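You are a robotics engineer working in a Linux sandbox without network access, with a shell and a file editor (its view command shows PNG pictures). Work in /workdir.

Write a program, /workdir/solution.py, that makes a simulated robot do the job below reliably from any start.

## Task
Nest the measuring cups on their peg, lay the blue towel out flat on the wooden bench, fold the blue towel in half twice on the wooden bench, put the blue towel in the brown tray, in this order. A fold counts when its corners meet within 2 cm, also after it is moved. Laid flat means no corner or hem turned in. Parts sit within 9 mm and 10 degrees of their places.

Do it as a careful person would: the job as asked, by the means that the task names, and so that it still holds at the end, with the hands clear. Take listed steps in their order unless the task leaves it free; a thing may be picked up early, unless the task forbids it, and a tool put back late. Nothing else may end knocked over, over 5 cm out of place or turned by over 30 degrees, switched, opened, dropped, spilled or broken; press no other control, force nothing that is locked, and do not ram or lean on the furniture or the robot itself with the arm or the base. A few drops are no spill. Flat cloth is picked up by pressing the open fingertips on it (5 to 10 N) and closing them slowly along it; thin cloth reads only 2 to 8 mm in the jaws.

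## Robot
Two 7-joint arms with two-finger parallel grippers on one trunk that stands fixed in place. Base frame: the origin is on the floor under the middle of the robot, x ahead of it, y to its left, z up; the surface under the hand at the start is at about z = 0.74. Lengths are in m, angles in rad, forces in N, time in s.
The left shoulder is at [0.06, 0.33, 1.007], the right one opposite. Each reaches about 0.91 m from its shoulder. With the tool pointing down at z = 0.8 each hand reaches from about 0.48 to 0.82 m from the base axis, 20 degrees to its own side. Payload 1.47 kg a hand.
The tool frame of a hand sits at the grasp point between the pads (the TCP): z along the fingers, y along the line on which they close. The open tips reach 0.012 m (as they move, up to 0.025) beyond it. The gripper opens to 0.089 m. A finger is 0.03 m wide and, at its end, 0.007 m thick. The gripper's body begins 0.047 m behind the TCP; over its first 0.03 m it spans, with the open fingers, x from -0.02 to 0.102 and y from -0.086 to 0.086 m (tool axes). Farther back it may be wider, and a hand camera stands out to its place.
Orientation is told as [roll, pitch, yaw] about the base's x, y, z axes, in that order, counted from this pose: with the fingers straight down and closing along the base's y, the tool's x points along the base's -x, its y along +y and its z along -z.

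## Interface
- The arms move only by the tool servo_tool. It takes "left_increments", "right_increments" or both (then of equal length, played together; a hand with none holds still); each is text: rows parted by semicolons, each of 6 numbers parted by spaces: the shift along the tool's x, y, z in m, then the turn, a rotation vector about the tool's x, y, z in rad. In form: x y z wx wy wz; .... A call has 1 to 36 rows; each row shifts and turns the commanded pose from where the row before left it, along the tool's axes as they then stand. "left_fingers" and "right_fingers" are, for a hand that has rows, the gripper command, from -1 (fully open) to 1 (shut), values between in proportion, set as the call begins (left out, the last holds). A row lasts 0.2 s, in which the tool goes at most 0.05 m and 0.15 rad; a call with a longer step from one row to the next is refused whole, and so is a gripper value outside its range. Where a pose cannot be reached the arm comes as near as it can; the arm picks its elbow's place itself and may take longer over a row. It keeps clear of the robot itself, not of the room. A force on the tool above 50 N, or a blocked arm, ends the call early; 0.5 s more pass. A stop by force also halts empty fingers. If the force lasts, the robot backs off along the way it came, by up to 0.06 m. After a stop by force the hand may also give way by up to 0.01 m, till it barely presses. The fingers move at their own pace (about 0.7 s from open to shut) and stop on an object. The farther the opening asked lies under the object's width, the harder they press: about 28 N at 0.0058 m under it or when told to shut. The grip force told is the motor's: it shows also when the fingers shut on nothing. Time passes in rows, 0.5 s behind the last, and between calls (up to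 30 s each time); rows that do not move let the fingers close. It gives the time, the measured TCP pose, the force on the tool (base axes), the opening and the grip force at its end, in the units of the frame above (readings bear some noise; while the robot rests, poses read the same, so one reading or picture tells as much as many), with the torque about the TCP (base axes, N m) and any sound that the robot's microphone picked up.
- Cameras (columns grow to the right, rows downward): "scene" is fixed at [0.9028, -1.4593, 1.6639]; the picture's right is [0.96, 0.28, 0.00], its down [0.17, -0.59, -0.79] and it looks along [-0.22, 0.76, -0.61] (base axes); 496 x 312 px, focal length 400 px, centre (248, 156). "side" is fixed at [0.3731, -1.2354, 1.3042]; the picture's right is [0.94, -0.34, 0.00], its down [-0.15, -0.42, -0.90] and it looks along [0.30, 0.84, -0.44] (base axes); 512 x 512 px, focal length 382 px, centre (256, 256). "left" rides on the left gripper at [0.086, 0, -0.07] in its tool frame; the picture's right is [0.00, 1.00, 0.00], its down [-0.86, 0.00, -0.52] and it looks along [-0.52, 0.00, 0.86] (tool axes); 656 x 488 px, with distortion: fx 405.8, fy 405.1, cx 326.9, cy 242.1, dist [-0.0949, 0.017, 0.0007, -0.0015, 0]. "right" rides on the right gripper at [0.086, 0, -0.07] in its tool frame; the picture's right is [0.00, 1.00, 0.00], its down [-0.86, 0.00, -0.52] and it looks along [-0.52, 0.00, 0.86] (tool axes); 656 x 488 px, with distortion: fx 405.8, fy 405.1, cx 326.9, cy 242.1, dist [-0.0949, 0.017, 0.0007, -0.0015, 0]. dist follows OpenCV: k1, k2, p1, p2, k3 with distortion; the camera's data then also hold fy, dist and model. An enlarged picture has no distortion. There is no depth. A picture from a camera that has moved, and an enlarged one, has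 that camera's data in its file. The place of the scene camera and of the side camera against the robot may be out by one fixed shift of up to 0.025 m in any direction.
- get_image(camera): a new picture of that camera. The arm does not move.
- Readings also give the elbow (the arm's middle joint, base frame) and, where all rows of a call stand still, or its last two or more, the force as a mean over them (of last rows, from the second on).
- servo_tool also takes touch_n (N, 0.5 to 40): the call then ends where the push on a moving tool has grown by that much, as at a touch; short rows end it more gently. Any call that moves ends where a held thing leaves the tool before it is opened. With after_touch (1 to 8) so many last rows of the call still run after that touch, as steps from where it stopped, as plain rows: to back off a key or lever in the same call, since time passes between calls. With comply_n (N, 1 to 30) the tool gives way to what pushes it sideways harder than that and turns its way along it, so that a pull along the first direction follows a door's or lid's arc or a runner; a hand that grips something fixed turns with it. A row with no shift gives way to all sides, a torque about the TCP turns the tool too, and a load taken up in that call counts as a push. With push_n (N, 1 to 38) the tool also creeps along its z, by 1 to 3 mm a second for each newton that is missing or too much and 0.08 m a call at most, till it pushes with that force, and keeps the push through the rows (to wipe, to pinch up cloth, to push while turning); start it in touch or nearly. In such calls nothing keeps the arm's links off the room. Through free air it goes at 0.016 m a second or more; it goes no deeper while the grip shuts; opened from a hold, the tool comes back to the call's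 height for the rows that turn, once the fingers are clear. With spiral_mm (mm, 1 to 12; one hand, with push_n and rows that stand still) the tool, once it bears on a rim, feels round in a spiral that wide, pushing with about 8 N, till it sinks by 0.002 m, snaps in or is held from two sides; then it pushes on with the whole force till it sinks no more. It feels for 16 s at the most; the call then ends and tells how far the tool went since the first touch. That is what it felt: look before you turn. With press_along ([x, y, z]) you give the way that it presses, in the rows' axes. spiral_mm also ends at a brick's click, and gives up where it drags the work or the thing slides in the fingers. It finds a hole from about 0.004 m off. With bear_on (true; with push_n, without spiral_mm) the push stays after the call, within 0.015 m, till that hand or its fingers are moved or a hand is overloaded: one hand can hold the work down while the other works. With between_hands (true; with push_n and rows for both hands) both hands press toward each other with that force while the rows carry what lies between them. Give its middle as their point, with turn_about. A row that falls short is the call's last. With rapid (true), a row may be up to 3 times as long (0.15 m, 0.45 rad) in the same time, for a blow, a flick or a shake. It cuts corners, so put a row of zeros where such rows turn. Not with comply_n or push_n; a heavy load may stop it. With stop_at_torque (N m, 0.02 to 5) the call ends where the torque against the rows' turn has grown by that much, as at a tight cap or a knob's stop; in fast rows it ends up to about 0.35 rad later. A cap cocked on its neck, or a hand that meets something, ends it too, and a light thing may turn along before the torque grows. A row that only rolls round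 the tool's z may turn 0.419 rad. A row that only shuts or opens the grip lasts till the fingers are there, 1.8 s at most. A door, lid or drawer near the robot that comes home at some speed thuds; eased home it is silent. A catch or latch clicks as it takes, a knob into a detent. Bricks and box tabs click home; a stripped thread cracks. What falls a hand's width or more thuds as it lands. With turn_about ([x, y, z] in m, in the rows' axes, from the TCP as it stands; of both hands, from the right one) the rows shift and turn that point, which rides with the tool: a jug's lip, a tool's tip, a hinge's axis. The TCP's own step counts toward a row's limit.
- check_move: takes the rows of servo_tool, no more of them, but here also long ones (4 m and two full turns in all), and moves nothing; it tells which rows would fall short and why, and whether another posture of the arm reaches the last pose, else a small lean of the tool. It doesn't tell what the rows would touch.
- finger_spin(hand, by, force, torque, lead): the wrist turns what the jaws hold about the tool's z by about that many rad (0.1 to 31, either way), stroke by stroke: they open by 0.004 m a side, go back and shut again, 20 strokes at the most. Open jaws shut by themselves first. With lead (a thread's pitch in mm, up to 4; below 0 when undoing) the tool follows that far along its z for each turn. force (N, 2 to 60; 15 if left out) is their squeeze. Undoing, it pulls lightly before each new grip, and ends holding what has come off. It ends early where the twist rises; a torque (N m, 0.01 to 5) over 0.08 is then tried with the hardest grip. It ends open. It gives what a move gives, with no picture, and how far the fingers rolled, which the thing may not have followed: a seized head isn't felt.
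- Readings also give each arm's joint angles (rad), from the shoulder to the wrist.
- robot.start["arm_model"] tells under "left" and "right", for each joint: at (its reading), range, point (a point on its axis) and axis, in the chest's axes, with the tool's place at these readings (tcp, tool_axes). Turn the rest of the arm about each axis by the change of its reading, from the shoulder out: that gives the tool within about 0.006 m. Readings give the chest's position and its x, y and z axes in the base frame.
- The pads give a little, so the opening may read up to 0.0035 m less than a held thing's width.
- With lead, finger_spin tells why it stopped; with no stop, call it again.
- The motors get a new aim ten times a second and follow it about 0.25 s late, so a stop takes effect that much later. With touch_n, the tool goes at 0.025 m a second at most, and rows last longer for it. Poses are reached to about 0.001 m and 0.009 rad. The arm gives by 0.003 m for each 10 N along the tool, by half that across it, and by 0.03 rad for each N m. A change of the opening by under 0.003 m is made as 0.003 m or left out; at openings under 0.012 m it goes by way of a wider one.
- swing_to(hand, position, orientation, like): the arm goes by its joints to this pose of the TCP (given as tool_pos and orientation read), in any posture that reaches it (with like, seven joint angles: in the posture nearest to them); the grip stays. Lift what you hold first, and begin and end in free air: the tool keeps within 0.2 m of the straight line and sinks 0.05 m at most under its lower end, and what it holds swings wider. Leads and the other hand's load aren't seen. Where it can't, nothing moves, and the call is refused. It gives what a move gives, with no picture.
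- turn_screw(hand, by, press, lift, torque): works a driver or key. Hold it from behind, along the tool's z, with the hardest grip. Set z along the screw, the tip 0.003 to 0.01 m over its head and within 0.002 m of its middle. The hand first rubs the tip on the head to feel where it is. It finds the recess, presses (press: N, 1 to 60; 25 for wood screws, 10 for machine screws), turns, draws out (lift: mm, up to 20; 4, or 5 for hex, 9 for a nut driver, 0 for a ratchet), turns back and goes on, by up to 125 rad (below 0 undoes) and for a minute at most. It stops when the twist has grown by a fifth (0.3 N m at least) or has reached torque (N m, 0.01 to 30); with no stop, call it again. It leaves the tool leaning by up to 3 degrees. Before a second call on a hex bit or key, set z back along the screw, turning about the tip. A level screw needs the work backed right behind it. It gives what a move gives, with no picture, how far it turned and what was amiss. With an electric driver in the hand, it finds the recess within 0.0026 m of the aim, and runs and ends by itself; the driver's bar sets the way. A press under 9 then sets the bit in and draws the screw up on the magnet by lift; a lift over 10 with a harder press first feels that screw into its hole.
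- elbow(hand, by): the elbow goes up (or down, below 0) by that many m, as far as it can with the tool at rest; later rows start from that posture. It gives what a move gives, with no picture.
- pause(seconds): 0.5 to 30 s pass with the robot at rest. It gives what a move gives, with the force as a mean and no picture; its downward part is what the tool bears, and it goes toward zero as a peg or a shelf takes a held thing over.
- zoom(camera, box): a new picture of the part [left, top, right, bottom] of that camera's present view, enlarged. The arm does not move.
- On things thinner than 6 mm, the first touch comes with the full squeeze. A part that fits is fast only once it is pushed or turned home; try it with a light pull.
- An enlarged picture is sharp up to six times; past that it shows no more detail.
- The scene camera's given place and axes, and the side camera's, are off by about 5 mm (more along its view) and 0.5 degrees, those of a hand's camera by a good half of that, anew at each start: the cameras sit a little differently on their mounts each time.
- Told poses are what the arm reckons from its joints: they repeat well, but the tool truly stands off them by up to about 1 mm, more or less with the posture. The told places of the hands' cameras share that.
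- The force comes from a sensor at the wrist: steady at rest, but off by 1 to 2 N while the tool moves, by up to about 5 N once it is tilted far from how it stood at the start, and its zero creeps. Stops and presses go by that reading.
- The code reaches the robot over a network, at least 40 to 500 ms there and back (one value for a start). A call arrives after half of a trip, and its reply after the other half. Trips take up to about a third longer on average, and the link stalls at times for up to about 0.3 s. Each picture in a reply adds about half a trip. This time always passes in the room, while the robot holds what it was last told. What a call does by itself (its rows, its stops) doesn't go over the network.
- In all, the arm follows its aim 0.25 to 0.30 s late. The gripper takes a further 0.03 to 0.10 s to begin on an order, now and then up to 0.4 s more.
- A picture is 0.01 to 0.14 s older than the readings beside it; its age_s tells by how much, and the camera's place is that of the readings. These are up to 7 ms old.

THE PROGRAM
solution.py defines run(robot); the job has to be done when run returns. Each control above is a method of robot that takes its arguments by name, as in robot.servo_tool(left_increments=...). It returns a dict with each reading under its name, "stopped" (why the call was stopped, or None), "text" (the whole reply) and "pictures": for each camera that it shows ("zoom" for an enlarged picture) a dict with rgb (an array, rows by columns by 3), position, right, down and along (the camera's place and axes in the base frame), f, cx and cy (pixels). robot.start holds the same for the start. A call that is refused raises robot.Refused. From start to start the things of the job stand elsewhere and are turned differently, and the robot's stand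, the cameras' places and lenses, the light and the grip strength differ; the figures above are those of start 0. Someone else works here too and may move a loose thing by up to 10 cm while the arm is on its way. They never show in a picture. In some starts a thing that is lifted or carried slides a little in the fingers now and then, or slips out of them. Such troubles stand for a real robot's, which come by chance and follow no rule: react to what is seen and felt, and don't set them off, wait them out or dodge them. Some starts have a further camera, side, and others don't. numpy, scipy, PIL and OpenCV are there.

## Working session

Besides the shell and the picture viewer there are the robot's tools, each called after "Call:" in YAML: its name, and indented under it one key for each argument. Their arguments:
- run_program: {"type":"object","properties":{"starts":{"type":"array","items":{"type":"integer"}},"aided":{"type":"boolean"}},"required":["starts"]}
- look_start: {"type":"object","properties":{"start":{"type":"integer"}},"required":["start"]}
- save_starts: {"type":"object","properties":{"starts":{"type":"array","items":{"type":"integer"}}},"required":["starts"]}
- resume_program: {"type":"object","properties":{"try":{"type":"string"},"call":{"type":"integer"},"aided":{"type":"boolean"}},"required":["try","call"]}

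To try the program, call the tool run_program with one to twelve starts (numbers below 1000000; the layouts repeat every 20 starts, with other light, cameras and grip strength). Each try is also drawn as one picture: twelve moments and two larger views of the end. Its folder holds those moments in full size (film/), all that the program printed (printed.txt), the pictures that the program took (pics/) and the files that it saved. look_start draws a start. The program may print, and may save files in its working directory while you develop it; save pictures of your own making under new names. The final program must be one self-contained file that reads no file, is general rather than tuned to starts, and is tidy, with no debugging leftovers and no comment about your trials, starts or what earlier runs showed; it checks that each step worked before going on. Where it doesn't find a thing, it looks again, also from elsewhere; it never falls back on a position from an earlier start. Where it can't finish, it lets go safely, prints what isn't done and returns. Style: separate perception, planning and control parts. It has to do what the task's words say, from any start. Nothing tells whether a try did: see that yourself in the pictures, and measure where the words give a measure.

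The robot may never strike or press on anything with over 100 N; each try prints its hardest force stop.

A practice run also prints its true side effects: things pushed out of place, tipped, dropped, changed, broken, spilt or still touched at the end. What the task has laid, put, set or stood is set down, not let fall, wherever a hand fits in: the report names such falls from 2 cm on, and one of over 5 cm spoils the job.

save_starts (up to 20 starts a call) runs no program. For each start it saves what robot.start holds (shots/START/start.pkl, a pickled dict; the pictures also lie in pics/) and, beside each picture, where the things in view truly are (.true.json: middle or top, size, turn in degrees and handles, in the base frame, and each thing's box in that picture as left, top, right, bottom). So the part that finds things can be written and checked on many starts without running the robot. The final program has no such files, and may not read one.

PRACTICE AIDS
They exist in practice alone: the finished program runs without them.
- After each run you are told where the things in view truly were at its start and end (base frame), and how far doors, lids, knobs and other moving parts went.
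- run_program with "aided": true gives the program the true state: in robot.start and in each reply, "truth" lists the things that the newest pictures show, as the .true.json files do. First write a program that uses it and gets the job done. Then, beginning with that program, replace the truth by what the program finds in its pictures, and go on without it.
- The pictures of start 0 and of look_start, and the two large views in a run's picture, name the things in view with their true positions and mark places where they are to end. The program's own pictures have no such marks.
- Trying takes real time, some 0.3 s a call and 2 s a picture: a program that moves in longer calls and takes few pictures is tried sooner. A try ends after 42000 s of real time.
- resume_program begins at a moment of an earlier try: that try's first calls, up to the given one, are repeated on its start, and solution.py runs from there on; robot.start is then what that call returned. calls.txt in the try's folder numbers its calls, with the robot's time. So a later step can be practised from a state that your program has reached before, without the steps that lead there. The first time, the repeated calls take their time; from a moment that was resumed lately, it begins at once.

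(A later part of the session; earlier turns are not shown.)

```bash
cd /workdir && cat src/44_plan_towel.py src/40_plan.py
```

```text
# ----------------------------------------------------------------------------
# Planning: the towel
# ----------------------------------------------------------------------------
PINCH = 0.046  # the jaws gather so much cloth
FLAP = 0.022  # and so much is left beyond them at an edge
INSET = 0.02  # the jaws' middle lies so far from the cloth's edge at their side
HANG = 0.52  # the height from which the towel hangs clear of the bench
STAND_FRONT = 0.16  # between the robot's stand and the bench is a gap, into which cloth can hang
LANE = 0.4  # the width that the towel and the hands need between the tray and the cups
SHUT_TIPS = np.array([0.0, 0.0, tip_reach(0.0)])


class Scene:
    """What stands around the towel, and the free lane between the tray and the cups."""

    def __init__(self, edge, tray, board, cups):
        self.edge, self.board, self.cups = edge, board, cups
        self.parts = [part for cup in cups for part in cup.parts()]
        self.beside = np.concatenate([board.border()] + [(part[::3, None] + circle(0.015, 0.0, count=4)).reshape(-1, 3)[:, :2]
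                                                         for part in self.parts])
        self.note_tray(tray)

    def note_tray(self, tray):
        """Keeps the tray's place, and lays out the lane and in it the bed on which the towel is to lie."""
        self.tray, self.obstacles = tray, np.r_[tray.border(), self.beside]
        right, left = tray.corners()[:, 1].max(), self.beside[:, 1].min()
        self.lane, self.lane_width = (left + right) / 2, left - right
        self.bed = self.place(Rectangle((self.edge + 0.04 + TOWEL_LENGTH / 2, self.lane + 0.04), 0.0,
                                        (TOWEL_LENGTH + 0.04, TOWEL_WIDTH)), np.linspace(-0.1, 0.1, 9))
        self.over_gap = self.in_lane(max(-0.05, STAND_FRONT + 0.018 - self.edge))

    def in_lane(self, distance):
        """The point of the bed's middle line that lies so far from the bench's edge."""
        return self.bed.at([(self.edge - self.bed.middle[0]) / self.bed.axes[0, 0] + distance, 0.0])

    def may_be_cloth(self, xy):
        return (xy[..., 0] > self.edge) & (self.board.gap(xy) > 0.004)

    def floor(self, xy):
        """The height over the bench of what bears the cloth at this point."""
        return TRAY_FLOOR * (self.tray.gap(xy) < 0) + BOARD_THICK * (self.board.gap(xy) < 0)

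    def room(self, points):
        """The least gap between these points and the tray's rim, the board and the cups."""
        rim = np.maximum(np.abs(self.tray.gap(points) + 0.003) - 0.006, points[:, 2] - BENCH_Z - TRAY_HEIGHT)
        board = np.maximum(self.board.gap(points), points[:, 2] - BENCH_Z - BOARD_THICK)
        return min(gaps.min() for gaps in [rim, board] + [cup_gap(cup, points) - 0.01 for cup in self.cups])

    def place(self, wish, angles):
        """The rectangle to the left or right of the wished one, at one of these headings, that has room around it."""
        def cost(place):
            room = place.gap(self.obstacles).min()
            return (8 * max(0.035 - room, 0) + 20 * max(0.012 - room, 0)
                    + 0.2 * (abs(place.middle[1] - wish.middle[1]) + abs(place.angle - wish.angle)))

        return min((Rectangle(wish.middle + [0.0, shift], angle, wish.size)
                    for shift, angle in product(np.arange(-0.15, 0.15, 0.005), angles)), key=cost)


def overhead(model, target, distance=0.58):
    """A viewpoint over a point of the bench from which the picture runs along the lane."""
    across = np.array([0.0, -model.side])
    for lean in np.arange(0.0, 0.9, 0.1):
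        axes = tool_axes(heading(-across), 0.37 * across + lean * direction(model.azimuth(target)))
        pose = viewpoint(axes, at_height(target, BENCH_Z), distance * (1 - 0.15 * lean))
        if model.strain(pose) < 0.95:
            break
    return pose


def sidelong(model, corner):
    """A viewpoint beside a corner of the flat towel, from which a tip that stands up leaves a gap."""
    inward, outward = np.array([0.0, -model.side]), direction(model.azimuth(corner))
    poses = [viewpoint(tool_axes(heading(inward), 0.2 * inward + lean * outward), at_height(corner, BENCH_Z), 0.32)
             for lean in (0.0, 0.1, -0.1, 0.2, -0.2)]
    return min(poses, key=lambda pose: max(model.strain(pose), 0.95))


def tips_pose(xy, height, camera, lean=(0.0, 0.0), opening=0.0):
    """The pose with the middle of the fingertips so high over a point of the bench and the camera to that side."""
    axes = tool_axes(heading(-np.asarray(camera)), lean)
    return Pose(at_height(xy, BENCH_Z + height) - tip_reach(opening) * axes[:, 2], axes)


def holding_pose(model, xy, height, camera, lean=np.zeros(2)):
    """The like pose of shut fingertips, which leans in or out from the wished lean as reach demands."""
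    outward = direction(model.azimuth(xy))
    near = np.linalg.norm(xy - 0.25 * lean - model.shoulder[:2]) < 0.32 and height < 0.26
    for more in np.linspace(0.0, -0.6, 13) if near else np.linspace(0.0, 1.0, 21):
        pose = tips_pose(xy, height, camera, lean + more * outward)
        if model.strain(pose, wrist=False) < 0.96:
            break
    return pose


class ClothHold:
    """A spot at which the cloth is gathered into a ridge that runs on along, toward the other hand.

    The cloth lies inward of the ridge. At a corner, depth is the length of the corner's other edge.
    """

    def __init__(self, spot, along, inward, depth=0.0):
        self.spot, self.along, self.inward, self.depth = spot, along, inward, depth

    def pads(self):
        """Points under both fingertips."""
        return self.spot + box((-0.008, 0.008), (-0.025, 0.025), (0,))[:, :2] @ [self.along, self.inward]


class Pinch:
    """A hand's grip on a hold, with its camera along the ridge (side 1) or against it (-1)."""

    def __init__(self, hand, hold, side, opening=PINCH, lean=np.zeros(2), height=0.0):
        self.hand, self.hold, self.side, self.opening, self.lean = hand, hold, side, opening, np.linalg.norm(lean)
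        self.pose = tips_pose(hold.spot, height + 0.015 * self.lean, side * hold.along, lean, opening)

    def carried(self, model, xy, height, along, lean=np.zeros(2)):
        """The hand's pose when it holds the cloth there, with the ridge at this heading."""
        return holding_pose(model, np.asarray(xy), height, self.side * direction(along), lean)

    def face(self):
        """1 if the cloth must trail away from the robot to lie with the same face up as it was pinched, else -1."""
        return SIDE[self.hand] * np.sign(self.hold.inward @ normal(self.hold.along))


def corner_hold(place, along, inward, depth):
    return ClothHold(place + (FLAP + PINCH / 2) * inward + INSET * along, along, inward, depth)


def edge_holds(run, sense, farthest):
    """Holds on a traced outline, each with its drawback: the longer and straighter the way to it, the better."""
    for distance in np.arange(farthest, 0.17, -0.03):
        end = np.argmax(np.linalg.norm(run[:-8] - run[0], axis=1) > distance)
        if end:
            bend = np.abs((run[:end + 8] - run[0]) @ normal(unit(run[end] - run[0]))).max()
            along = unit(run[end - 12] - run[end + 7])
            inward = -sense * normal(along)
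            yield 12 * max(bend - 0.008, 0.0) - distance, ClothHold(run[end] + (FLAP + PINCH / 2) * inward, along, inward)


def hold_pairs(towel):
    """The pairs of holds by which the towel may be spread, each with its drawback, the most promising first.

    Two corners of a hem lay it flat. A corner and a spot on one of its edges bring the other edge to light.
    """
    pairs = []
    for pair in (towel.quad.hems() if towel.is_spread else []) + list(hem_pairs(towel.corners)):
        gaps = [corner.gap for corner in pair]
        deeper = np.clip(1.5 * (max(gaps) - 0.016), 0.0, 0.022)
        pairs.append((8 * sum(gaps) - 1.0,
                      [corner_hold(corner.at(deeper, 0.0), corner.along, corner.inward, TOWEL_LENGTH) for corner in pair]))
    for corner in towel.corners:
        for run, sense in towel.traces(corner.place):
            on_hem = (run[20] - run[0]) @ (corner.along - corner.inward) > 0
            first = (corner_hold(corner.place, corner.along, corner.inward, TOWEL_LENGTH) if on_hem else
                     corner_hold(corner.place, corner.inward, corner.along, TOWEL_WIDTH))
            pairs += [(drawback + 0.35 * on_hem + 8 * corner.gap, [first, second])
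                      for drawback, second in edge_holds(run, sense, 0.3 if on_hem else 0.27)]
    for rank, (point, _) in enumerate(towel.tips[:5]):
        for run, sense in towel.traces(point):
            along = unit(run[25] - run[0])
            first = ClothHold(point + 0.025 * along + 0.035 * sense * normal(along), along, sense * normal(along))
            pairs += [(drawback + 0.8 + 0.05 * rank, [first, second]) for drawback, second in edge_holds(run, sense, 0.3)]
    off_cloth = [sum(1 - towel.covers(hold.pads()).mean() for hold in pair) for _, pair in pairs]
    return sorted(((drawback + 1.5 * off, pair) for (drawback, pair), off in zip(pairs, off_cloth)), key=lambda entry: entry[0])


def pinches(model, hand, scene, hold):
    """The ways in which a hand can take a hold, the easiest first."""
    outward, options = hold.along * np.sign(hold.along @ direction(model.azimuth(hold.spot))), []
    for side in (1, -1):
        for lean in (0.0, 0.07, 0.15, -0.15, 0.3, -0.3):
            pinch = Pinch(hand, hold, side, PINCH, lean * outward, scene.floor(hold.spot))
            strain = model.strain(pinch.pose)
            if strain < 0.99:
                tips = pinch.pose.apply([[0, 0.03, 0], [0, -0.03, 0]])
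                points = pinch.pose.moved(0.004 * UP).apply(hand_points(PINCH))
                if scene.room(points) > 0.002 and tips[:, 0].min() > scene.edge - 0.005:
                    options.append((max(strain, 0.6) + 2 * abs(lean), pinch))
                break
    return [pinch for _, pinch in sorted(options, key=lambda option: option[0])]


def station(models, pair, xy, height, span, across, lean=np.zeros(2)):
    """Poses for two hands that hold an edge straight across a point, the left hand at that heading from it."""
    return {pinch.hand: pinch.carried(models[pinch.hand], xy + SIDE[pinch.hand] * span / 2 * direction(across), height,
                                      heading(-SIDE[pinch.hand] * direction(across)), lean) for pinch in pair}


def trails_away(pair):
    """1 if the cloth is to trail from the hands away from the robot, -1 if toward it."""
    return 1 if is_hem(pair) or sum(pinch.face() * (1 + pinch.hold.depth) for pinch in pair) > 0 else -1


def is_hem(pair):
    return all(pinch.hold.depth for pinch in pair)


def plan_bed(scene, pair, span):
    """Where the cloth is laid; if one corner is held, so that both hands reach the edge which comes to light."""
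    if is_hem(pair):
        return Rectangle(scene.bed.middle, scene.bed.angle, (TOWEL_LENGTH, TOWEL_WIDTH))
    angle = float(np.clip(3 * scene.lane - 0.05, -0.45, -0.15)) * (pair[1].hold.depth > 0)
    depth = min(max([TOWEL_WIDTH] + [pinch.hold.depth for pinch in pair]), 0.38)
    return scene.place(Rectangle((0.335 + 0.45 * depth, scene.lane), angle, (depth, span + 0.1)), [angle])


def plan_hoist(models, scene, pair):
    """Poses by which two pinches are lifted and brought across the lane with no twist in the edge; None if too tight."""
    left, right = (pinch.hold.spot for pinch in pair)
    middle, span, across = (left + right) / 2, np.linalg.norm(left - right), heading(left - right)
    goal = np.array([0.55 if trails_away(pair) > 0 else 0.38, scene.bed.middle[1]])
    swing = wrap(heading(scene.bed.axes[1]) - across)
    stations, wrists = [{pinch.hand: pinch.pose for pinch in pair}], []
    for share, rise in ((0.0, 0.22), (0.3, 0.45), (0.65, 0.75), (1.0, 1.0)):
        line = direction(across + share * swing) * (span - share * max(span - 0.26, 0.0))
        stations.append({})
        for pinch in pair:
            side, along = SIDE[pinch.hand], heading(pinch.hold.along)
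            along += share * (swing + wrap(heading(side * (right - left)) - along))
            stations[-1][pinch.hand] = pinch.carried(models[pinch.hand], middle + share * (goal - middle) + side * line / 2,
                                                     rise * HANG, along)
    for poses in stations:
        if clearance(models, poses) < 0.012 or max(models[hand].strain(poses[hand]) for hand in HANDS) > 1.0:
            return None
        wrists.append([models[hand].posture(poses[hand])[6] for hand in HANDS])
    return stations[1:] if np.abs(np.diff(wrists, axis=0)).max() < np.pi else None


def plan_pair(models, scene, holds):
    """Pinches for the left and the right hand on two holds and the poses by which they lift them; or None."""
    for left, right in sorted((holds, holds[::-1]), key=lambda pair: pair[1].spot[1] - pair[0].spot[1]):
        if left.spot[1] > right.spot[1] - 0.08:
            for pair in product(pinches(models["left"], "left", scene, left), pinches(models["right"], "right", scene, right)):
                lift = plan_hoist(models, scene, pair)
                if lift:
                    return pair, lift
    return None


def plan_spread(models, scene, towel, missed, wish):
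    """The best plan for a pair of holds, or None. Pinches that lean or lie where others have missed are less sure.

    The wish is for the "near" hem, for the "far" one, which turns the towel over, or for an "edge", which turns it round.
    """
    best, least = None, np.inf
    for drawback, holds in hold_pairs(towel)[:30]:
        drawback += 1.5 * (wish == "edge" and all(hold.depth for hold in holds))
        drawback += 0.5 * sum(np.linalg.norm(hold.spot - spot) < 0.025 for hold in holds for spot in missed)
        plan = drawback < least and plan_pair(models, scene, holds)
        if plan:
            far = sum(pinch.face() for pinch in plan[0]) < 0
            cost = drawback + sum(pinch.lean for pinch in plan[0]) + 0.5 * (is_hem(plan[0]) and far != (wish == "far"))
            if cost < least:
                best, least = plan, cost
    if best: best[0][0].cost = least  # DBG
    return best


def plan_single(models, scene, towel, missed):
    """A list with one pinch for either hand, at a tip of the towel or else at its middle; empty if there is none."""
    holds = [ClothHold(point + (FLAP + PINCH / 2) * way, normal(way), way) for point, way in towel.tips]
    holds += [ClothHold(towel.middle, normal(way), way) for way in np.eye(2)]
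    holds.sort(key=lambda hold: sum(np.linalg.norm(hold.spot - spot) < 0.025 for spot in missed))
    return next(([pinch] for hold in holds for hand in (HANDS if hold.spot[1] > -0.05 else HANDS[::-1])
                 for pinch in pinches(models[hand], hand, scene, hold)), [])


def plan_laying(models, pair, span, bed, start, end, lean=np.zeros(2)):
    """Poses by which hanging cloth is laid down in a bed; it first touches at a flat slant."""
    drop, across = bed.size[0] - FLAP - PINCH / 2, heading(bed.axes[1])
    for start in np.linspace(start, bed.middle, 12):
        stations = [station(models, pair, start + along * (end - start), height, span, across, along ** 3 * lean)
                    for along, height in ((0.0, HANG - 0.03), (0.06, drop), (0.3, 0.8 * drop), (0.7, 0.35 * drop), (1.0, 0.03))]
        if all(models[hand].strain(poses[hand], wrist=False) < 1.0 for poses in stations[:3] for hand in HANDS):
            break
    return stations


def plan_smoothing(models, scene, quad, far):
    """For each hand, the pose in which it presses its corner of the far or the near hem, and how it draws it from there.

    The far hem is drawn till the whole towel is on the bench; the near one is only set square.
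    """
    way = unit(quad.middles[3] - quad.middles[1])
    hem, outward = (quad.middles[3], way) if far else (quad.middles[1], -way)
    pull = scene.edge + 0.04 + TOWEL_LENGTH - hem[0] if far else 0.005
    ends, moves = [0, 3] if far else [1, 2], {}
    narrow = quad.sides[1 + 2 * far] - 1.2 * np.maximum(quad.gaps[ends] - 0.018, 0.0).sum() < 0.315
    for hand, k in zip(HANDS, ends):
        aside = SIDE[hand] * normal(way)
        spot = quad.corners[k] - (0.01 + max(quad.gaps[k] - 0.018, 0.0)) * (outward + 1.2 * aside)
        shift = hem + pull * outward + min(TOWEL_WIDTH, quad.sides[1 + 2 * far] + 0.04) / 2 * aside - quad.corners[k]
        end = holding_pose(models[hand], spot + shift, 0.0, way if narrow else -aside)
        moves[hand] = (end.moved(at_height(-shift, 0.0)), at_height(outward + 0.6 * aside, 0.0), at_height(shift, 0.0))
    return moves


def plan_trail(scene):
    """Points and heights along which one hand draws the hanging towel out in the lane."""
    return [(np.array([x, scene.lane]), height) for x, height in ((0.3, 0.56), (0.33, 0.5), (0.48, 0.36), (0.72, 0.05))]


def plan_doubling(models, scene, pair, span, drop, end):
    """Poses by which doubled cloth is let down into the gap and drawn over the bench's edge, which wipes its ends flat."""
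    way, square = scene.bed.axes[0], np.pi / 2
    return [station(models, pair, point, height, span, across, -lean * way) for point, height, across, lean in (
        (scene.over_gap, drop + 0.04, square, 0.45), (scene.over_gap, 0.05, square, 0.45),
        (scene.in_lane(0.05), 0.04, square, 0.4), (scene.in_lane(end - 0.03), 0.03, square + scene.bed.angle, 0.35),
        (scene.in_lane(end), 0.014, square + scene.bed.angle, 0.35))]


def plan_drag(spot, way, tray):
    """Points, heights and headings by which the folded towel is turned and drawn, fold first, over the rim into the tray."""
    into, pivot = -tray.axes[1], spot - 0.12 * way
    path = [(pivot + 0.12 * direction(angle), 0.035, angle)
            for angle in heading(way) + np.linspace(0.0, wrap(heading(into) - heading(way)), 7)[1:]]
    start, end = path[-1][0], tray.middle + (TOWEL_WIDTH / 4 - 0.02) * into
    lead, t = np.linalg.norm(end - start) / 3 * into, np.linspace(0, 1, 11)[1:, None]
    points = np.hstack([(1 - t) ** 3, 3 * t * (1 - t) ** 2, 3 * t * t * (1 - t), t ** 3]) @ [start, start + 0.3 * lead, end - 1.6 * lead, end]
    path += [(point, 0.0, heading(into)) for point in points]
    past_rim = [tray.size[1] / 2 - tray.local(point)[1] for point, _, _ in path]
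    heights = np.interp(past_rim, (-0.14, -0.06, 0.03, 0.12, past_rim[-1]), (0.035, 0.085, 0.085, 0.045, 0.024))
    return [(point, height, angle) for (point, _, angle), height in zip(path, heights)]


def plan_shove(model, tray, by):
    """Poses of the open fingertips before the tray's right wall and after they have pushed it so far to the left."""
    way = np.sign(by) * tray.axes[1]
    touch = tray.at([0.0, 0.003 - tray.size[1] / 2]) - 0.018 * way
    ways = [[tips_pose(xy, 0.017, side * way, opening=FULL_OPENING) for xy in (touch - 0.02 * way, touch + [0.0, by])]
            for side in (1, -1)]
    return min(ways, key=lambda poses: max(model.strain(pose) for pose in poses))


# ----------------------------------------------------------------------------
# Planning: reach
# ----------------------------------------------------------------------------
class Kinematics:
    """Forward and inverse kinematics of one arm, from the model that the robot tells."""

    def __init__(self, start, hand):
        model = start["arm_model"][hand]
        chest = np.array(start["chest position"])
        self.side = SIDE[hand]
        self.zero = np.array(model["at"])
        self.limits = np.array(model["range"])
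        self.points = np.array(model["point"]) + chest
        self.axes = np.array([unit(a) for a in model["axis"]])
        self.tool = Pose(np.array(model["tcp"]) + chest, np.array(model["tool_axes"]).T)
        self.shoulder = self.points[0]

    def forward(self, joints):
        """The tool's pose, and each joint's place and axis."""
        rot, shift, points, axes = np.eye(3), np.zeros(3), [], []
        for point, axis, angle in zip(self.points, self.axes, joints - self.zero):
            points.append(rot @ point + shift)
            axes.append(rot @ axis)
            step = turn(axis * angle)
            shift = shift + rot @ (point - step @ point)
            rot = rot @ step
        return Pose(shift, rot) * self.tool, np.array(points), np.array(axes)

    def balls(self, joints):
        """The middles of a chain of balls that stands for the arm, from the shoulder to the flange."""
        tool, points, _ = self.forward(joints)
        chain = [points[0], points[2], points[3], points[4], points[6] - 0.09 * tool.axes[:, 2], points[6]]
        return np.concatenate([np.linspace(a, b, int(np.linalg.norm(b - a) / 0.05) + 2)[1:]
                               for a, b in zip(chain[:-1], chain[1:])])

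    def solve(self, pose, seed):
        joints = np.array(seed, float)
        for _ in range(30):
            tool, points, joint_axes = self.forward(joints)
            error = pose.offset_from(tool) * [1, 1, 1, 0.3, 0.3, 0.3]
            if np.linalg.norm(error) < 5e-4:
                return joints
            jacobian = np.r_[np.cross(joint_axes, tool.place - points).T, 0.3 * joint_axes.T]
            step = jacobian.T @ np.linalg.solve(jacobian @ jacobian.T + 1e-4 * np.eye(6), error)
            joints = joints + step * min(1.0, 0.4 / np.abs(step).max())
            joints[:6] = np.clip(joints[:6], self.limits[:6, 0] + 0.05, self.limits[:6, 1] - 0.05)
        return None

    def azimuth(self, place):
        return heading(place[:2] - self.shoulder[:2])

    def posture(self, pose):
        """Joint angles with the elbow up and the last joint unwound, or None out of reach."""
        seed = np.array([-self.side * self.azimuth(pose.apply([0, 0, -0.25])), 0.2, 0.0, 1.8, 0.0, 1.2, 0.0])
        seed[6] = -self.side * heading(self.forward(seed)[0].axes.T @ pose.axes[:, 0])
        joints = self.solve(pose, seed)
        if joints is not None:
            joints[6] = wrap(joints[6])
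        return joints

    def strain(self, pose, wrist=True):
        """How awkward a pose is for the elbow and the wrist: under 1 is well in reach, infinite is out of it."""
        joints = self.posture(pose)
        if joints is None:
            return np.inf
        return max(wrist * abs(joints[6]) / 2.75, (1.5 - joints[3]) / 0.85, (joints[3] - 1.5) / 1.54)

    def is_twisted(self, joints):
        """Whether the arm has wound itself far from its natural posture."""
        return abs(joints[2]) > 1.2 and abs(joints[1]) > 0.25 or abs(joints[0]) > 2.2

    def route(self, joints, start, goal):
        """Poses along the straight way to a goal, turning the way that keeps the wrist off its stop."""
        def along(share):
            return Pose(start.place + share * (goal.place - start.place),
                        turn(share * swing) @ start.axes @ turn([0, 0, share * roll]))

        cross = np.cross(start.axes[:, 2], goal.axes[:, 2])
        swing = unit(cross) * np.arctan2(np.linalg.norm(cross), start.axes[:, 2] @ goal.axes[:, 2])
        roll = heading((turn(swing) @ start.axes).T @ goal.axes[:, 0])
        wrist = joints[6]
        for natural in filter(lambda found: found is not None, (self.posture(along(share)) for share in np.linspace(0, 1, 5))):
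            wrist += wrap(natural[6] - wrist)
        roll -= self.side * (wrap(wrist) - wrist)
        return [along(share) for share in np.linspace(0, 1, 7)[1:]]


def viewpoint(axes, target, distance):
    """The pose with these axes from which the hand's camera sees a target clear above the fingers."""
    return Pose(target - distance * axes @ CAMERA.axes @ unit([0, -0.17, 1]) - axes @ CAMERA.place, axes)


def plan_view(model, target, distance, around=0.0, lean=0.0):
    """A viewpoint with the camera turned so far around from the far side, leaning outward as reach demands."""
    azimuth = model.azimuth(target)
    for tried in np.arange(lean, 1.25, 0.1):
        pose = viewpoint(tool_axes(azimuth + np.pi + around, tried * direction(azimuth)), target, distance)
        if model.strain(pose) < 0.95:
            return pose
    return viewpoint(tool_axes(azimuth + np.pi, 0.4 * direction(azimuth)), target, distance)


def rest_pose(hand):
    return Pose([0.36, 0.40 * SIDE[hand], 1.08], tool_axes(np.pi))


def clearance(models, poses):
    """The gap between the two arms with their hands at these poses."""
    def balls(hand):
        joints = models[hand].posture(poses[hand])
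        arm = models[hand].balls(joints) if joints is not None else np.zeros((0, 3))
        return np.r_[np.c_[arm, np.full(len(arm), 0.05)], np.c_[poses[hand].apply(HAND_BALLS[:, :3]), HAND_BALLS[:, 3]]]

    left, right = balls("left")[:, None], balls("right")[None]
    return (np.linalg.norm((left - right)[..., :3], axis=-1) - left[..., 3] - right[..., 3]).min()


def plan_turns(models, joints, now, goals):
    """Steps that take the hands to their goals together, in turn or by way of their rest; None if they would meet."""
    def least_gap(steps):
        poses, gaps = dict(now), [0.04]
        for step in steps:
            for stage in zip(*(models[hand].route(joints[hand], poses[hand], goal) for hand, goal in step.items())):
                poses.update(zip(step, stage))
                gaps.append(clearance(models, poses))
        return min(gaps)

    in_turn = [{hand: goal} for hand, goal in goals.items()]
    best = (-np.inf, None)
    for steps in ([goals], in_turn, in_turn[::-1], [{hand: rest_pose(hand) for hand in goals}, goals]):
        gap = least_gap(steps)
        if gap > best[0] + 0.005:
            best = gap, steps
        if gap > 0.03:
            break
    return best[1] if best[0] > min(0.005, clearance(models, now) - 0.003) else None
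```

```bash
cd /workdir && cat src/70_toweljob.py
```

```text
# ----------------------------------------------------------------------------
# Control: handling cloth
# ----------------------------------------------------------------------------
TWO_LAYERS = 0.0034  # the jaws stand wider than this on a ridge of two layers


class ClothHands:
    """Looks at the towel, pinches it and carries it; held tells which hand has which pinch."""

    def __init__(self, arms, eyes, scene):
        self.arms, self.eyes, self.scene, self.models = arms, eyes, scene, arms.model
        self.held = {}

    def tips(self, hand):
        return self.arms.pose(hand).apply(SHUT_TIPS)

    def span(self):
        return float(np.linalg.norm(self.tips("left") - self.tips("right")))

    def view(self, target):
        """A view from over a point of the bench."""
        self.arms.lift(HANDS)
        self.arms.reach({"right": overhead(self.models["right"], target), "left": rest_pose("left")},
                        {hand: FULL_OPENING for hand in HANDS})
        view = self.eyes.look("right")
        view.hide(self.scene.parts)
        return view

    def look(self, target):
        """A map of the towel about a point, from a second place too if a part is out of sight."""
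        views = [self.view(target)]
        towel = TowelMap(views, self.scene)
        if towel.found and len(towel.hidden()) > 60:
            towel = TowelMap(views + [self.view((towel.hidden().mean(0) + towel.middle) / 2)], self.scene)
        record(self, towel)  # DBG
        return towel

    def curls(self, quad):
        """For the near and then the far corners of the flat towel, how much of the tip is raised or turned in."""
        curls = []
        for ends in ((1, 2), (0, 3)):
            self.arms.reach({hand: sidelong(self.models[hand], quad.corners[k]) for hand, k in zip(HANDS, ends)})
            curls += [quad.shortfall(k, [self.eyes.look(hand)], ANY_CLOTH) for hand, k in zip(HANDS, ends)]
        tell_curls(self, quad, curls)  # DBG
        return curls

    def lane_is_covered(self):
        """Whether the fixed camera shows the towel lying well up the lane."""
        view = self.eyes.overview(Rectangle(self.scene.in_lane(0.54), 0.0, (0.1, 0.2)))
        return cloth_share(view, Rectangle(self.scene.in_lane(0.24), 0.0, (0.08, 0.22))) > 0.5

    def has(self, hand):
        return hand in self.held and self.arms.opening(hand) > 0.0007

    def holds(self):
        return all(self.has(hand) for hand in self.held)

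    def is_clean(self, hand, thinnest=0.0018, thickest=0.008):
        """Whether the jaws hold a plain ridge; a thinner or a bunched one may slip out."""
        return thinnest < self.arms.opening(hand) < thickest

    def hover(self, pinches):
        """Brings the open fingertips low over the cloth; False if the hands do not get there."""
        goals = {hand: rest_pose(hand) for hand in ("right", "left")}
        goals.update({pinch.hand: pinch.pose.moved(0.11 * UP) for pinch in pinches})
        return self.arms.reach(goals, {pinch.hand: pinch.opening for pinch in pinches})

    def set_on(self, pinches, push):
        """Presses the open fingertips on the cloth."""
        self.arms.follow({pinch.hand: [pinch.pose.moved(0.04 * UP)] for pinch in pinches}, speed=0.12,
                         openings={pinch.hand: pinch.opening for pinch in pinches})
        self.arms.follow({pinch.hand: [pinch.pose.moved(0.007 * UP)] for pinch in pinches}, speed=0.06)
        self.bear({pinch.hand: pinch.opening for pinch in pinches}, push)
        self.held.update({pinch.hand: pinch for pinch in pinches})

    def bear(self, openings, push):
        """Lets hands that stand just over the cloth sink till each bears on it."""
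        for _ in range(4):
            self.arms.grip(openings, rows=4, push_n=push)
            if min(self.arms.force(hand)[2] for hand in openings) > 0.65 * push:
                break

    def gather(self, pinches):
        """Presses the open fingertips on the cloth and shuts them slowly along it."""
        self.set_on(pinches, 8)
        for opening in (0.037, 0.028, 0.019, 0.012):
            self.arms.grip({pinch.hand: opening for pinch in pinches}, push_n=8)
        self.arms.grip({pinch.hand: 0.0 for pinch in pinches}, rows=3, push_n=3)

    def pinch(self, pinches):
        """Pinches the cloth with one hand or two; True if every hand has some."""
        if not self.hover(pinches):
            log('  not reached')  # DBG
            return False
        self.gather(pinches)
        self.arms.shift({pinch.hand: 0.012 * UP for pinch in pinches}, speed=0.1)
        log('  PINCH', {pinch.hand: self.arms.opening(pinch.hand) for pinch in pinches}, [self.arms.state[pinch.hand + '_gripper_force'] for pinch in pinches])  # DBG
        return self.holds()

    def lower(self, height, shift=(0.0, 0.0), **options):
        """Brings the hands that hold down to this height over the bench."""
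        return self.arms.shift({hand: at_height(shift, min(BENCH_Z + height - self.tips(hand)[2], 0.0)) for hand in self.held}, **options)

    def let_go(self, opening=0.035):
        """Opens the hands that hold and lifts them; what they hold up is set down first."""
        if self.held:
            if max(self.tips(hand)[2] for hand in self.held) > BENCH_Z + 0.06:
                self.lower(0.11)
                self.lower(0.02, touch_n=4)
            self.arms.grip({hand: opening for hand in self.held})
            self.arms.lift(self.held)
        self.held = {}

    def set_down(self):
        """Lets go over the bench, so that nothing can slide into the gap."""
        short = max([self.scene.edge - self.tips(hand)[0] for hand in self.held], default=0.0)
        if short > 0:
            self.arms.shift({hand: np.array([short + 0.08, 0.0, 0.01]) for hand in self.held}, speed=0.1)
        self.let_go()

    def run_through(self, stations, **options):
        """Carries the cloth through these poses, on past a stop where it slips from a hand; True if they get there."""
        def distance(station):
            return max(self.arms.pose(hand).distance_to(pose) for hand, pose in station.items())

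        for _ in range(3):
            self.arms.follow({hand: [station[hand] for station in stations] for hand in stations[0]}, **options)
            if "left the tool" not in (self.arms.state["stopped"] or ""):
                break
            stations = stations[stations.index(min(stations, key=distance)) + 1:] or stations[-1:]
        return distance(stations[-1]) < 0.04

    def stretch(self, longest):
        """Draws the towel taut between the hands; gives the span."""
        apart = unit(self.tips("left") - self.tips("right"))
        self.arms.shift({hand: SIDE[hand] * apart * (longest - self.span()) / 2 for hand in HANDS}, speed=0.025, touch_n=3)
        log('  SPAN', round(self.span(), 3), 'of', round(longest, 3), self.arms.force('left'), self.arms.force('right'))  # DBG
        self.arms.robot.towel()  # DBG
        return self.span()


# ----------------------------------------------------------------------------
# Control: laying the towel flat
# ----------------------------------------------------------------------------
class Spreading:
    """Lifts the towel by two spots of an edge and lays it down the lane; each go shows more, the last a whole hem."""

    def __init__(self, hands, folded):
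        self.hands, self.arms, self.scene, self.models = hands, hands.arms, hands.scene, hands.models
        self.missed = []  # the spots at which pinches have got nothing since the towel was last laid
        self.hems = []  # the hems that are still to be smoothed: True for the far one
        self.retries = 0  # how often it has been taken up again though it lay spread
        self.shares = [1.0, 1.0] if folded else []  # how much of it has shown before each go

    def is_done(self, towel):
        """Whether the towel lies flat and free; the measures are eased a little after several retries."""
        slack = max(0.002 * (self.retries - 3), 0.0)
        return (not self.hems and towel.quad.is_flat(min(slack, 0.01)) and self.scene.tray.gap(towel.outline).min() > 0
                and max(self.hands.curls(towel.quad)) < 0.015 + slack)

    def step(self, towel):
        """One go at the towel."""
        if self.hems and (towel.quad.has_far_hem() if self.hems[0] else towel.quad.is_flat(0.01)):
            return self.smooth(towel.quad, self.hems.pop(0))
        self.hems, self.shares = [], self.shares + [towel.share]
        wish = ("far", "near", "edge")[self.retries % 3] if towel.is_spread else "near"
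        t = time.time()  # DBG
        plan = len(self.missed) < 6 and plan_spread(self.models, self.scene, towel, self.missed, wish)
        tell_plan(self, towel, plan, time.time() - t)  # DBG
        pair, lift = plan or (plan_single(self.models, self.scene, towel, self.missed), None)
        if pair and self.take(pair):
            self.retries += towel.is_spread
            thickness = [self.arms.opening(pinch.hand) for pinch in pair]
            if not lift or self.is_stuck() and np.ptp(thickness) > 0.001:
                self.trail(pair[np.argmin(thickness)])
            else:
                self.spread(pair, lift, towel.share > 0.62)
        self.hands.set_down()

    def is_stuck(self):
        """Whether it has stayed doubled up through two goes; then the thicker of two pinches would keep it so."""
        return len(self.shares) > 2 and self.shares[-1] < min(1.15 * self.shares[-3], 0.56)

    def take(self, pinches):
        """Pinches the cloth and notes where that fails."""
        taken = self.hands.pinch(pinches)
        self.missed = [] if taken else self.missed + [pinch.hold.spot for pinch in pinches if not self.hands.has(pinch.hand)]
        return taken

    def trail(self, pinch):
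        """Hangs the towel from one hand and draws it out in the lane."""
        hand, other = pinch.hand, OTHER[pinch.hand]
        log('ACTION trail', hand)  # DBG
        if self.hands.held.pop(other, None):
            self.arms.grip({other: PINCH})
            self.arms.lift([other], 1.0)
            self.arms.travel({other: rest_pose(other)})
        way = [{hand: holding_pose(self.models[hand], *point, (0.0, -SIDE[hand]))} for point in plan_trail(self.scene)]
        self.arms.shift({hand: 0.2 * UP})
        self.arms.travel(way[0])
        self.arms.pause(1.0)
        self.hands.run_through(way[1:], speed=0.2)
        self.shares = []

    def spread(self, pair, lift, was_open):
        """Hangs the towel from two pinches and lays it down.

        A hem is let go beyond the bench's edge, which later wipes it flat, if enough cloth lies on the bench to bear it.
        """
        hands, inset = self.hands, FLAP + PINCH / 2
        if not hands.run_through(lift):
            return
        span = hands.stretch(TOWEL_WIDTH - 2 * INSET * is_hem(pair)) - 0.002 if hands.holds() else hands.span()
        span = min(span, self.scene.lane_width - 0.07)
        bed = plan_bed(self.scene, pair, span)
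        body, depth = trails_away(pair) * bed.axes[0], bed.size[0]
        if is_hem(pair) and hands.holds():
            way = plan_laying(self.models, pair, span, bed, bed.middle + 0.21 * body, self.scene.over_gap, -0.5 * body)
            if hands.run_through(way, speed=0.2) and (was_open and hands.holds() or hands.lane_is_covered()):
                tell_cover(hands, was_open)  # DBG
                self.hems = [True, False]
                hands.let_go()
        elif hands.run_through(plan_laying(self.models, pair, span, bed, bed.middle + (depth / 2 + 0.03) * body,
                                           bed.middle - (depth / 2 - inset) * body), speed=0.2):
            hands.lower(0.004, (FLAP + 0.006) * body, speed=0.06)
            self.arms.grip({hand: 0.0 for hand in HANDS}, rows=2, push_n=6)
            self.arms.shift({hand: at_height(-(FLAP + 0.012) * body, 0.0) for hand in HANDS}, speed=0.06, push_n=6)

    def smooth(self, quad, far):
        """Strokes both corners of a hem flat and draws them into place under the fingertips."""
        arms, shut = self.arms, {hand: 0.0 for hand in HANDS}
        moves = plan_smoothing(self.models, self.scene, quad, far)
        log('ACTION smooth', 'far' if far else 'near', [np.round(m[2][:2] * 1000) for m in moves.values()])  # DBG
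        if arms.reach({hand: pose.moved(0.09 * UP - 0.035 * out) for hand, (pose, out, _) in moves.items()}, shut):
            arms.follow({hand: [pose.moved(0.03 * UP - 0.035 * out), pose.moved(0.007 * UP - 0.035 * out), pose.moved(0.007 * UP)]
                         for hand, (pose, out, _) in moves.items()}, speed=0.1)
            self.hands.bear(shut, 5)
            arms.shift({hand: shift for hand, (_, _, shift) in moves.items()}, speed=0.05, push_n=5)
        self.arms.lift(HANDS)


# ----------------------------------------------------------------------------
# Control: folding the towel and putting it away
# ----------------------------------------------------------------------------
class Folding:
    """Folds the towel by lifting it along its middle and laying it down doubled; then draws it into the tray."""

    def __init__(self, hands):
        self.hands, self.arms, self.scene, self.models = hands, hands.arms, hands.scene, hands.models

    @staticmethod
    def pair(ends, insets, sides, openings):
        """Pinches at both ends of a line, the left hand's first."""
        line = unit(ends[1] - ends[0])
        return [Pinch(hand, ClothHold(end + SIDE[hand] * inset * line, SIDE[hand] * line, normal(line)), side, opening)
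                for hand, end, inset, side, opening in zip(HANDS, ends, insets, sides, openings)]

    def first(self, quad):
        """Folds the flat towel; like the next steps, it gives the place where the towel should then lie."""
        log('ACTION fold1')  # DBG
        pair = self.pair(quad.middles[[0, 2]], (INSET, INSET), (1, 1), (PINCH, PINCH))
        if self.hands.pinch(pair) and all(self.hands.is_clean(hand) for hand in HANDS):
            self.lay(pair, TOWEL_LENGTH / 2, 0.055)
        self.hands.set_down()
        return self.scene.in_lane(0.055 + TOWEL_LENGTH / 4)

    def second(self, quad):
        """Lifts the first fold at its middle, which raises both layers into a ridge that the other hand clasps."""
        hands, arms = self.hands, self.arms
        log('ACTION fold2')  # DBG
        closed, loose = pair = self.pair(quad.middles[[3, 1]] + [0.0, 0.0015], (0.013, 0.03), (-1, 1), (PINCH, 0.085))
        if hands.hover(pair):
            arms.follow({pinch.hand: [pinch.pose.moved(0.05 * UP)] for pinch in pair}, speed=0.12)
            measure(hands, pair, 'before')  # DBG
            if any(self.gather(closed) for _ in range(3)):
                arms.shift({closed.hand: at_height(0.018 * closed.hold.along, 0.08)}, speed=0.1)
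                shot(hands, 'tent', ['right'])  # DBG
                measure(hands, pair, 'tent')  # DBG
                if any(self.clasp(loose, height) for height in (0.007, 0.012, 0.017)) and hands.holds():
                    shot(hands, 'both', ['right'])  # DBG
                    measure(hands, pair, 'both')  # DBG
                    self.lay(pair, TOWEL_WIDTH / 2, 0.14)
        hands.set_down()
        return self.scene.in_lane(0.14 + TOWEL_WIDTH / 4)

    def gather(self, pinch):
        """Pinches both layers, after spreading what the last pinch has gathered."""
        if pinch.hand in self.hands.held:
            self.arms.grip({pinch.hand: pinch.opening}, push_n=3)
        self.hands.gather([pinch])
        log('  CLOSED', self.arms.opening(pinch.hand))  # DBG
        return self.hands.is_clean(pinch.hand, TWO_LAYERS)

    def clasp(self, pinch, height):
        """Shuts the fingers on a standing ridge, with their tips so high over the bench."""
        self.arms.move(pinch.hand, tips_pose(pinch.hold.spot, height, pinch.side * pinch.hold.along), pinch.opening, speed=0.1)
        self.hands.held[pinch.hand] = pinch
        for opening, rows in ((0.05, 1), (0.02, 1), (0.0, 2)):
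            self.arms.grip({pinch.hand: opening}, rows=rows)
        log('  CLASP', self.arms.opening(pinch.hand))  # DBG
        return self.hands.is_clean(pinch.hand, TWO_LAYERS, 0.0058)

    def lay(self, pair, length, tail):
        """Lifts the pinched towel and lays it down doubled, so long, with its ends so far from the bench's edge."""
        hands, way = self.hands, self.scene.bed.axes[0]
        drop, span = length - PINCH / 2, hands.span() - 0.003
        middle, across = (pair[0].hold.spot + pair[1].hold.spot) / 2, heading(pair[1].hold.along)
        stations = plan_doubling(self.models, self.scene, pair, span, drop, tail + drop)
        lift = [station(self.models, pair, middle, height, span, across) for height in (0.09, drop + 0.04)]
        halfway = station(self.models, pair, (middle + self.scene.over_gap) / 2, drop + 0.04, span, (across + np.pi / 2) / 2, -0.2 * way)
        if hands.run_through(lift, speed=0.12) and hands.holds() and hands.run_through([halfway, stations[0]], speed=0.12):
            self.arms.pause(1.0)
            cycles(self, pair, span, drop, tail + drop)  # DBG
            peek(hands, 'hang')  # DBG
            if hands.holds() and hands.run_through(stations[1:], speed=0.1):
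                peek(hands, 'laid')  # DBG
                self.arms.grip({hand: 0.04 for hand in HANDS})
                self.arms.shift({hand: at_height(0.035 * way, 0.01) for hand in HANDS}, speed=0.08)
                hands.let_go(0.04)

    def put_away(self, quad):
        """Scoops up the middle of the last fold and draws the towel after it into the tray."""
        hands, arms, tray = self.hands, self.arms, self.scene.tray
        edge = unit(quad.corners[0] - quad.corners[3])
        way = -normal(edge)
        pinch = Pinch("right", ClothHold(quad.middles[3] - 0.0075 * way, edge, -way), 1, 0.045, -0.22 * way)
        log('ACTION carry', pinch.hold.spot, way)  # DBG
        if hands.hover([pinch]):
            hands.set_on([pinch], 5)
            for opening, rows in ((0.03, 1), (0.016, 1), (0.0, 3)):
                shift = at_height(-np.cos(pinch.lean) * way * (arms.opening("right") - opening) / 2, 0.0)
                arms.follow({"right": [arms.aim["right"].moved(shift)] * rows}, openings={"right": opening}, push_n=5)
            arms.shift({"right": 0.02 * UP}, speed=0.1)
            log('  SCOOP', arms.opening('right'))  # DBG
            shot(hands, 'scooped', ['right'])  # DBG
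            if hands.is_clean("right"):
                hands.run_through([{"right": pinch.carried(self.models["right"], xy, height, angle + np.pi / 2, -0.3 * direction(angle))}
                                   for xy, height, angle in plan_drag(hands.tips("right")[:2], way, tray)], speed=0.08)
                peek(hands, 'dragged')  # DBG
                arms.grip({"right": 0.03})
                arms.shift({"right": at_height(-0.012 * tray.axes[1], 0.015)}, speed=0.08)
        hands.let_go(0.03)
        return tray.middle


class TowelJob:
    """Takes the towel through its steps and looks at each result; where one has gone wrong it begins anew."""

    ATTEMPTS, GOES = 6, 40
    TRAY_SEARCH = [(0.45, -0.45), (0.65, -0.35), (0.35, -0.25), (0.5, -0.65)]

    def __init__(self, hands):
        self.hands, self.arms, self.scene = hands, hands.arms, hands.scene
        self.folding = Folding(hands)
        self.done = 0  # how many of the four steps stand
        self.shoved = 0.0  # how far the tray has been pushed to the left

    def run(self):
        for attempt in range(self.ATTEMPTS):
            self.clear_lane()
            log('ATTEMPT', attempt, 'lane %.3f width %.3f' % (self.scene.lane, self.scene.lane_width), self.scene.bed.middle, self.scene.bed.angle)  # DBG
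            self.attempt(0.001 * attempt)
            if self.done in (0, 4):
                break
        if self.shoved:
            self.shove(-self.shoved)

    def attempt(self, slack):
        """Goes through the steps as far as they work; one that leaves the towel's shape as it was is tried again."""
        steps = [self.folding.first, self.folding.second, self.put_away]
        towel, failures = self.lay_flat(), 0
        self.done = int(towel is not None)
        top_hem = towel and towel.near_hem()
        while towel and self.done < 4 and failures < 3:
            FOLDED[0] = self.done  # DBG
            towel = self.find(steps[self.done - 1](towel.quad))
            if towel: check(self, towel, top_hem, self.stage(towel, top_hem, slack))  # DBG
            stage = self.stage(towel, top_hem, slack) if towel else 0
            stage = forced(self, stage, slack)  # DBG
            if stage == self.done + 1:
                self.done += 1
            elif stage == self.done:
                failures += 1
            else:
                break

    @staticmethod
    def stage(towel, top_hem, slack):
        """How many steps the towel's shape shows to be done, with so much slack in the measures.

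        The hems differ in colour, so the top layer's shows whether its corners meet those under it.
        """
        def meet(corners, within):
            return max(quad.shortfall(k, towel.views, top_hem) for k in corners) < within + slack

        quad = towel.quad
        if quad.is_quarter(slack + 0.004, turned=True) and meet([1], 0.018) and towel.tray_around() > 0.8:
            return 4
        if quad.is_quarter(slack) and meet([2], 0.015):
            return 3
        if quad.is_half(slack) and meet([1, 2], 0.015):
            return 2
        return int(quad.is_flat(slack))

    def lay_flat(self):
        """The map of the towel once it lies flat, or None."""
        spreading = Spreading(self.hands, folded=self.done > 0)
        FOLDED[0] = 0  # DBG
        for _ in range(self.GOES):
            towel = self.find(self.scene.bed.middle)
            if towel and towel.is_spread: corner_errors(self.arms.robot, towel.quad)  # DBG
            if not towel or spreading.is_done(towel):
                return towel
            spreading.step(towel)
        return None

    def put_away(self, quad):
        return self.folding.put_away(quad) if self.find_tray() else quad.corners.mean(0)

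    def find(self, target):
        """A map of the towel, which is sought about this point first; None if it is nowhere on the bench."""
        for place in [target, self.scene.bed.middle, self.scene.tray.middle, (0.7, self.scene.lane), (0.35, self.scene.lane)]:
            towel = self.hands.look(np.asarray(place))
            if towel.found:
                return towel
        return None

    def find_tray(self):
        tray = self.hands.eyes.seek("right", find_tray, [self.scene.tray.middle] + self.TRAY_SEARCH)
        if tray:
            log('TRAY', tray.middle, round(tray.angle, 3), tray_truth(self.arms.robot))  # DBG
            self.scene.note_tray(tray)
        return tray is not None

    def clear_lane(self):
        """Pushes the tray aside for the while if the lane is too narrow."""
        for _ in range(2):
            if self.scene.lane_width < LANE - 0.012:
                before = self.scene.tray.middle[1]
                self.shove(self.scene.lane_width - LANE - 0.015)
                self.find_tray()
                self.shoved += self.scene.tray.middle[1] - before

    def shove(self, by):
        start, end = plan_shove(self.arms.model["right"], self.scene.tray, by)
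        log('ACTION shove', by)  # DBG
        if self.arms.reach({"right": start.moved(0.1 * UP)}, {"right": FULL_OPENING}):
            self.arms.move("right", start.moved(0.035 * UP))
            if self.arms.move("right", start, touch_n=5):
                self.arms.move("right", end, touch_n=15)
                self.arms.move("right", self.arms.aim["right"].toward(start, 0.1))
        self.arms.lift(["right"])
```

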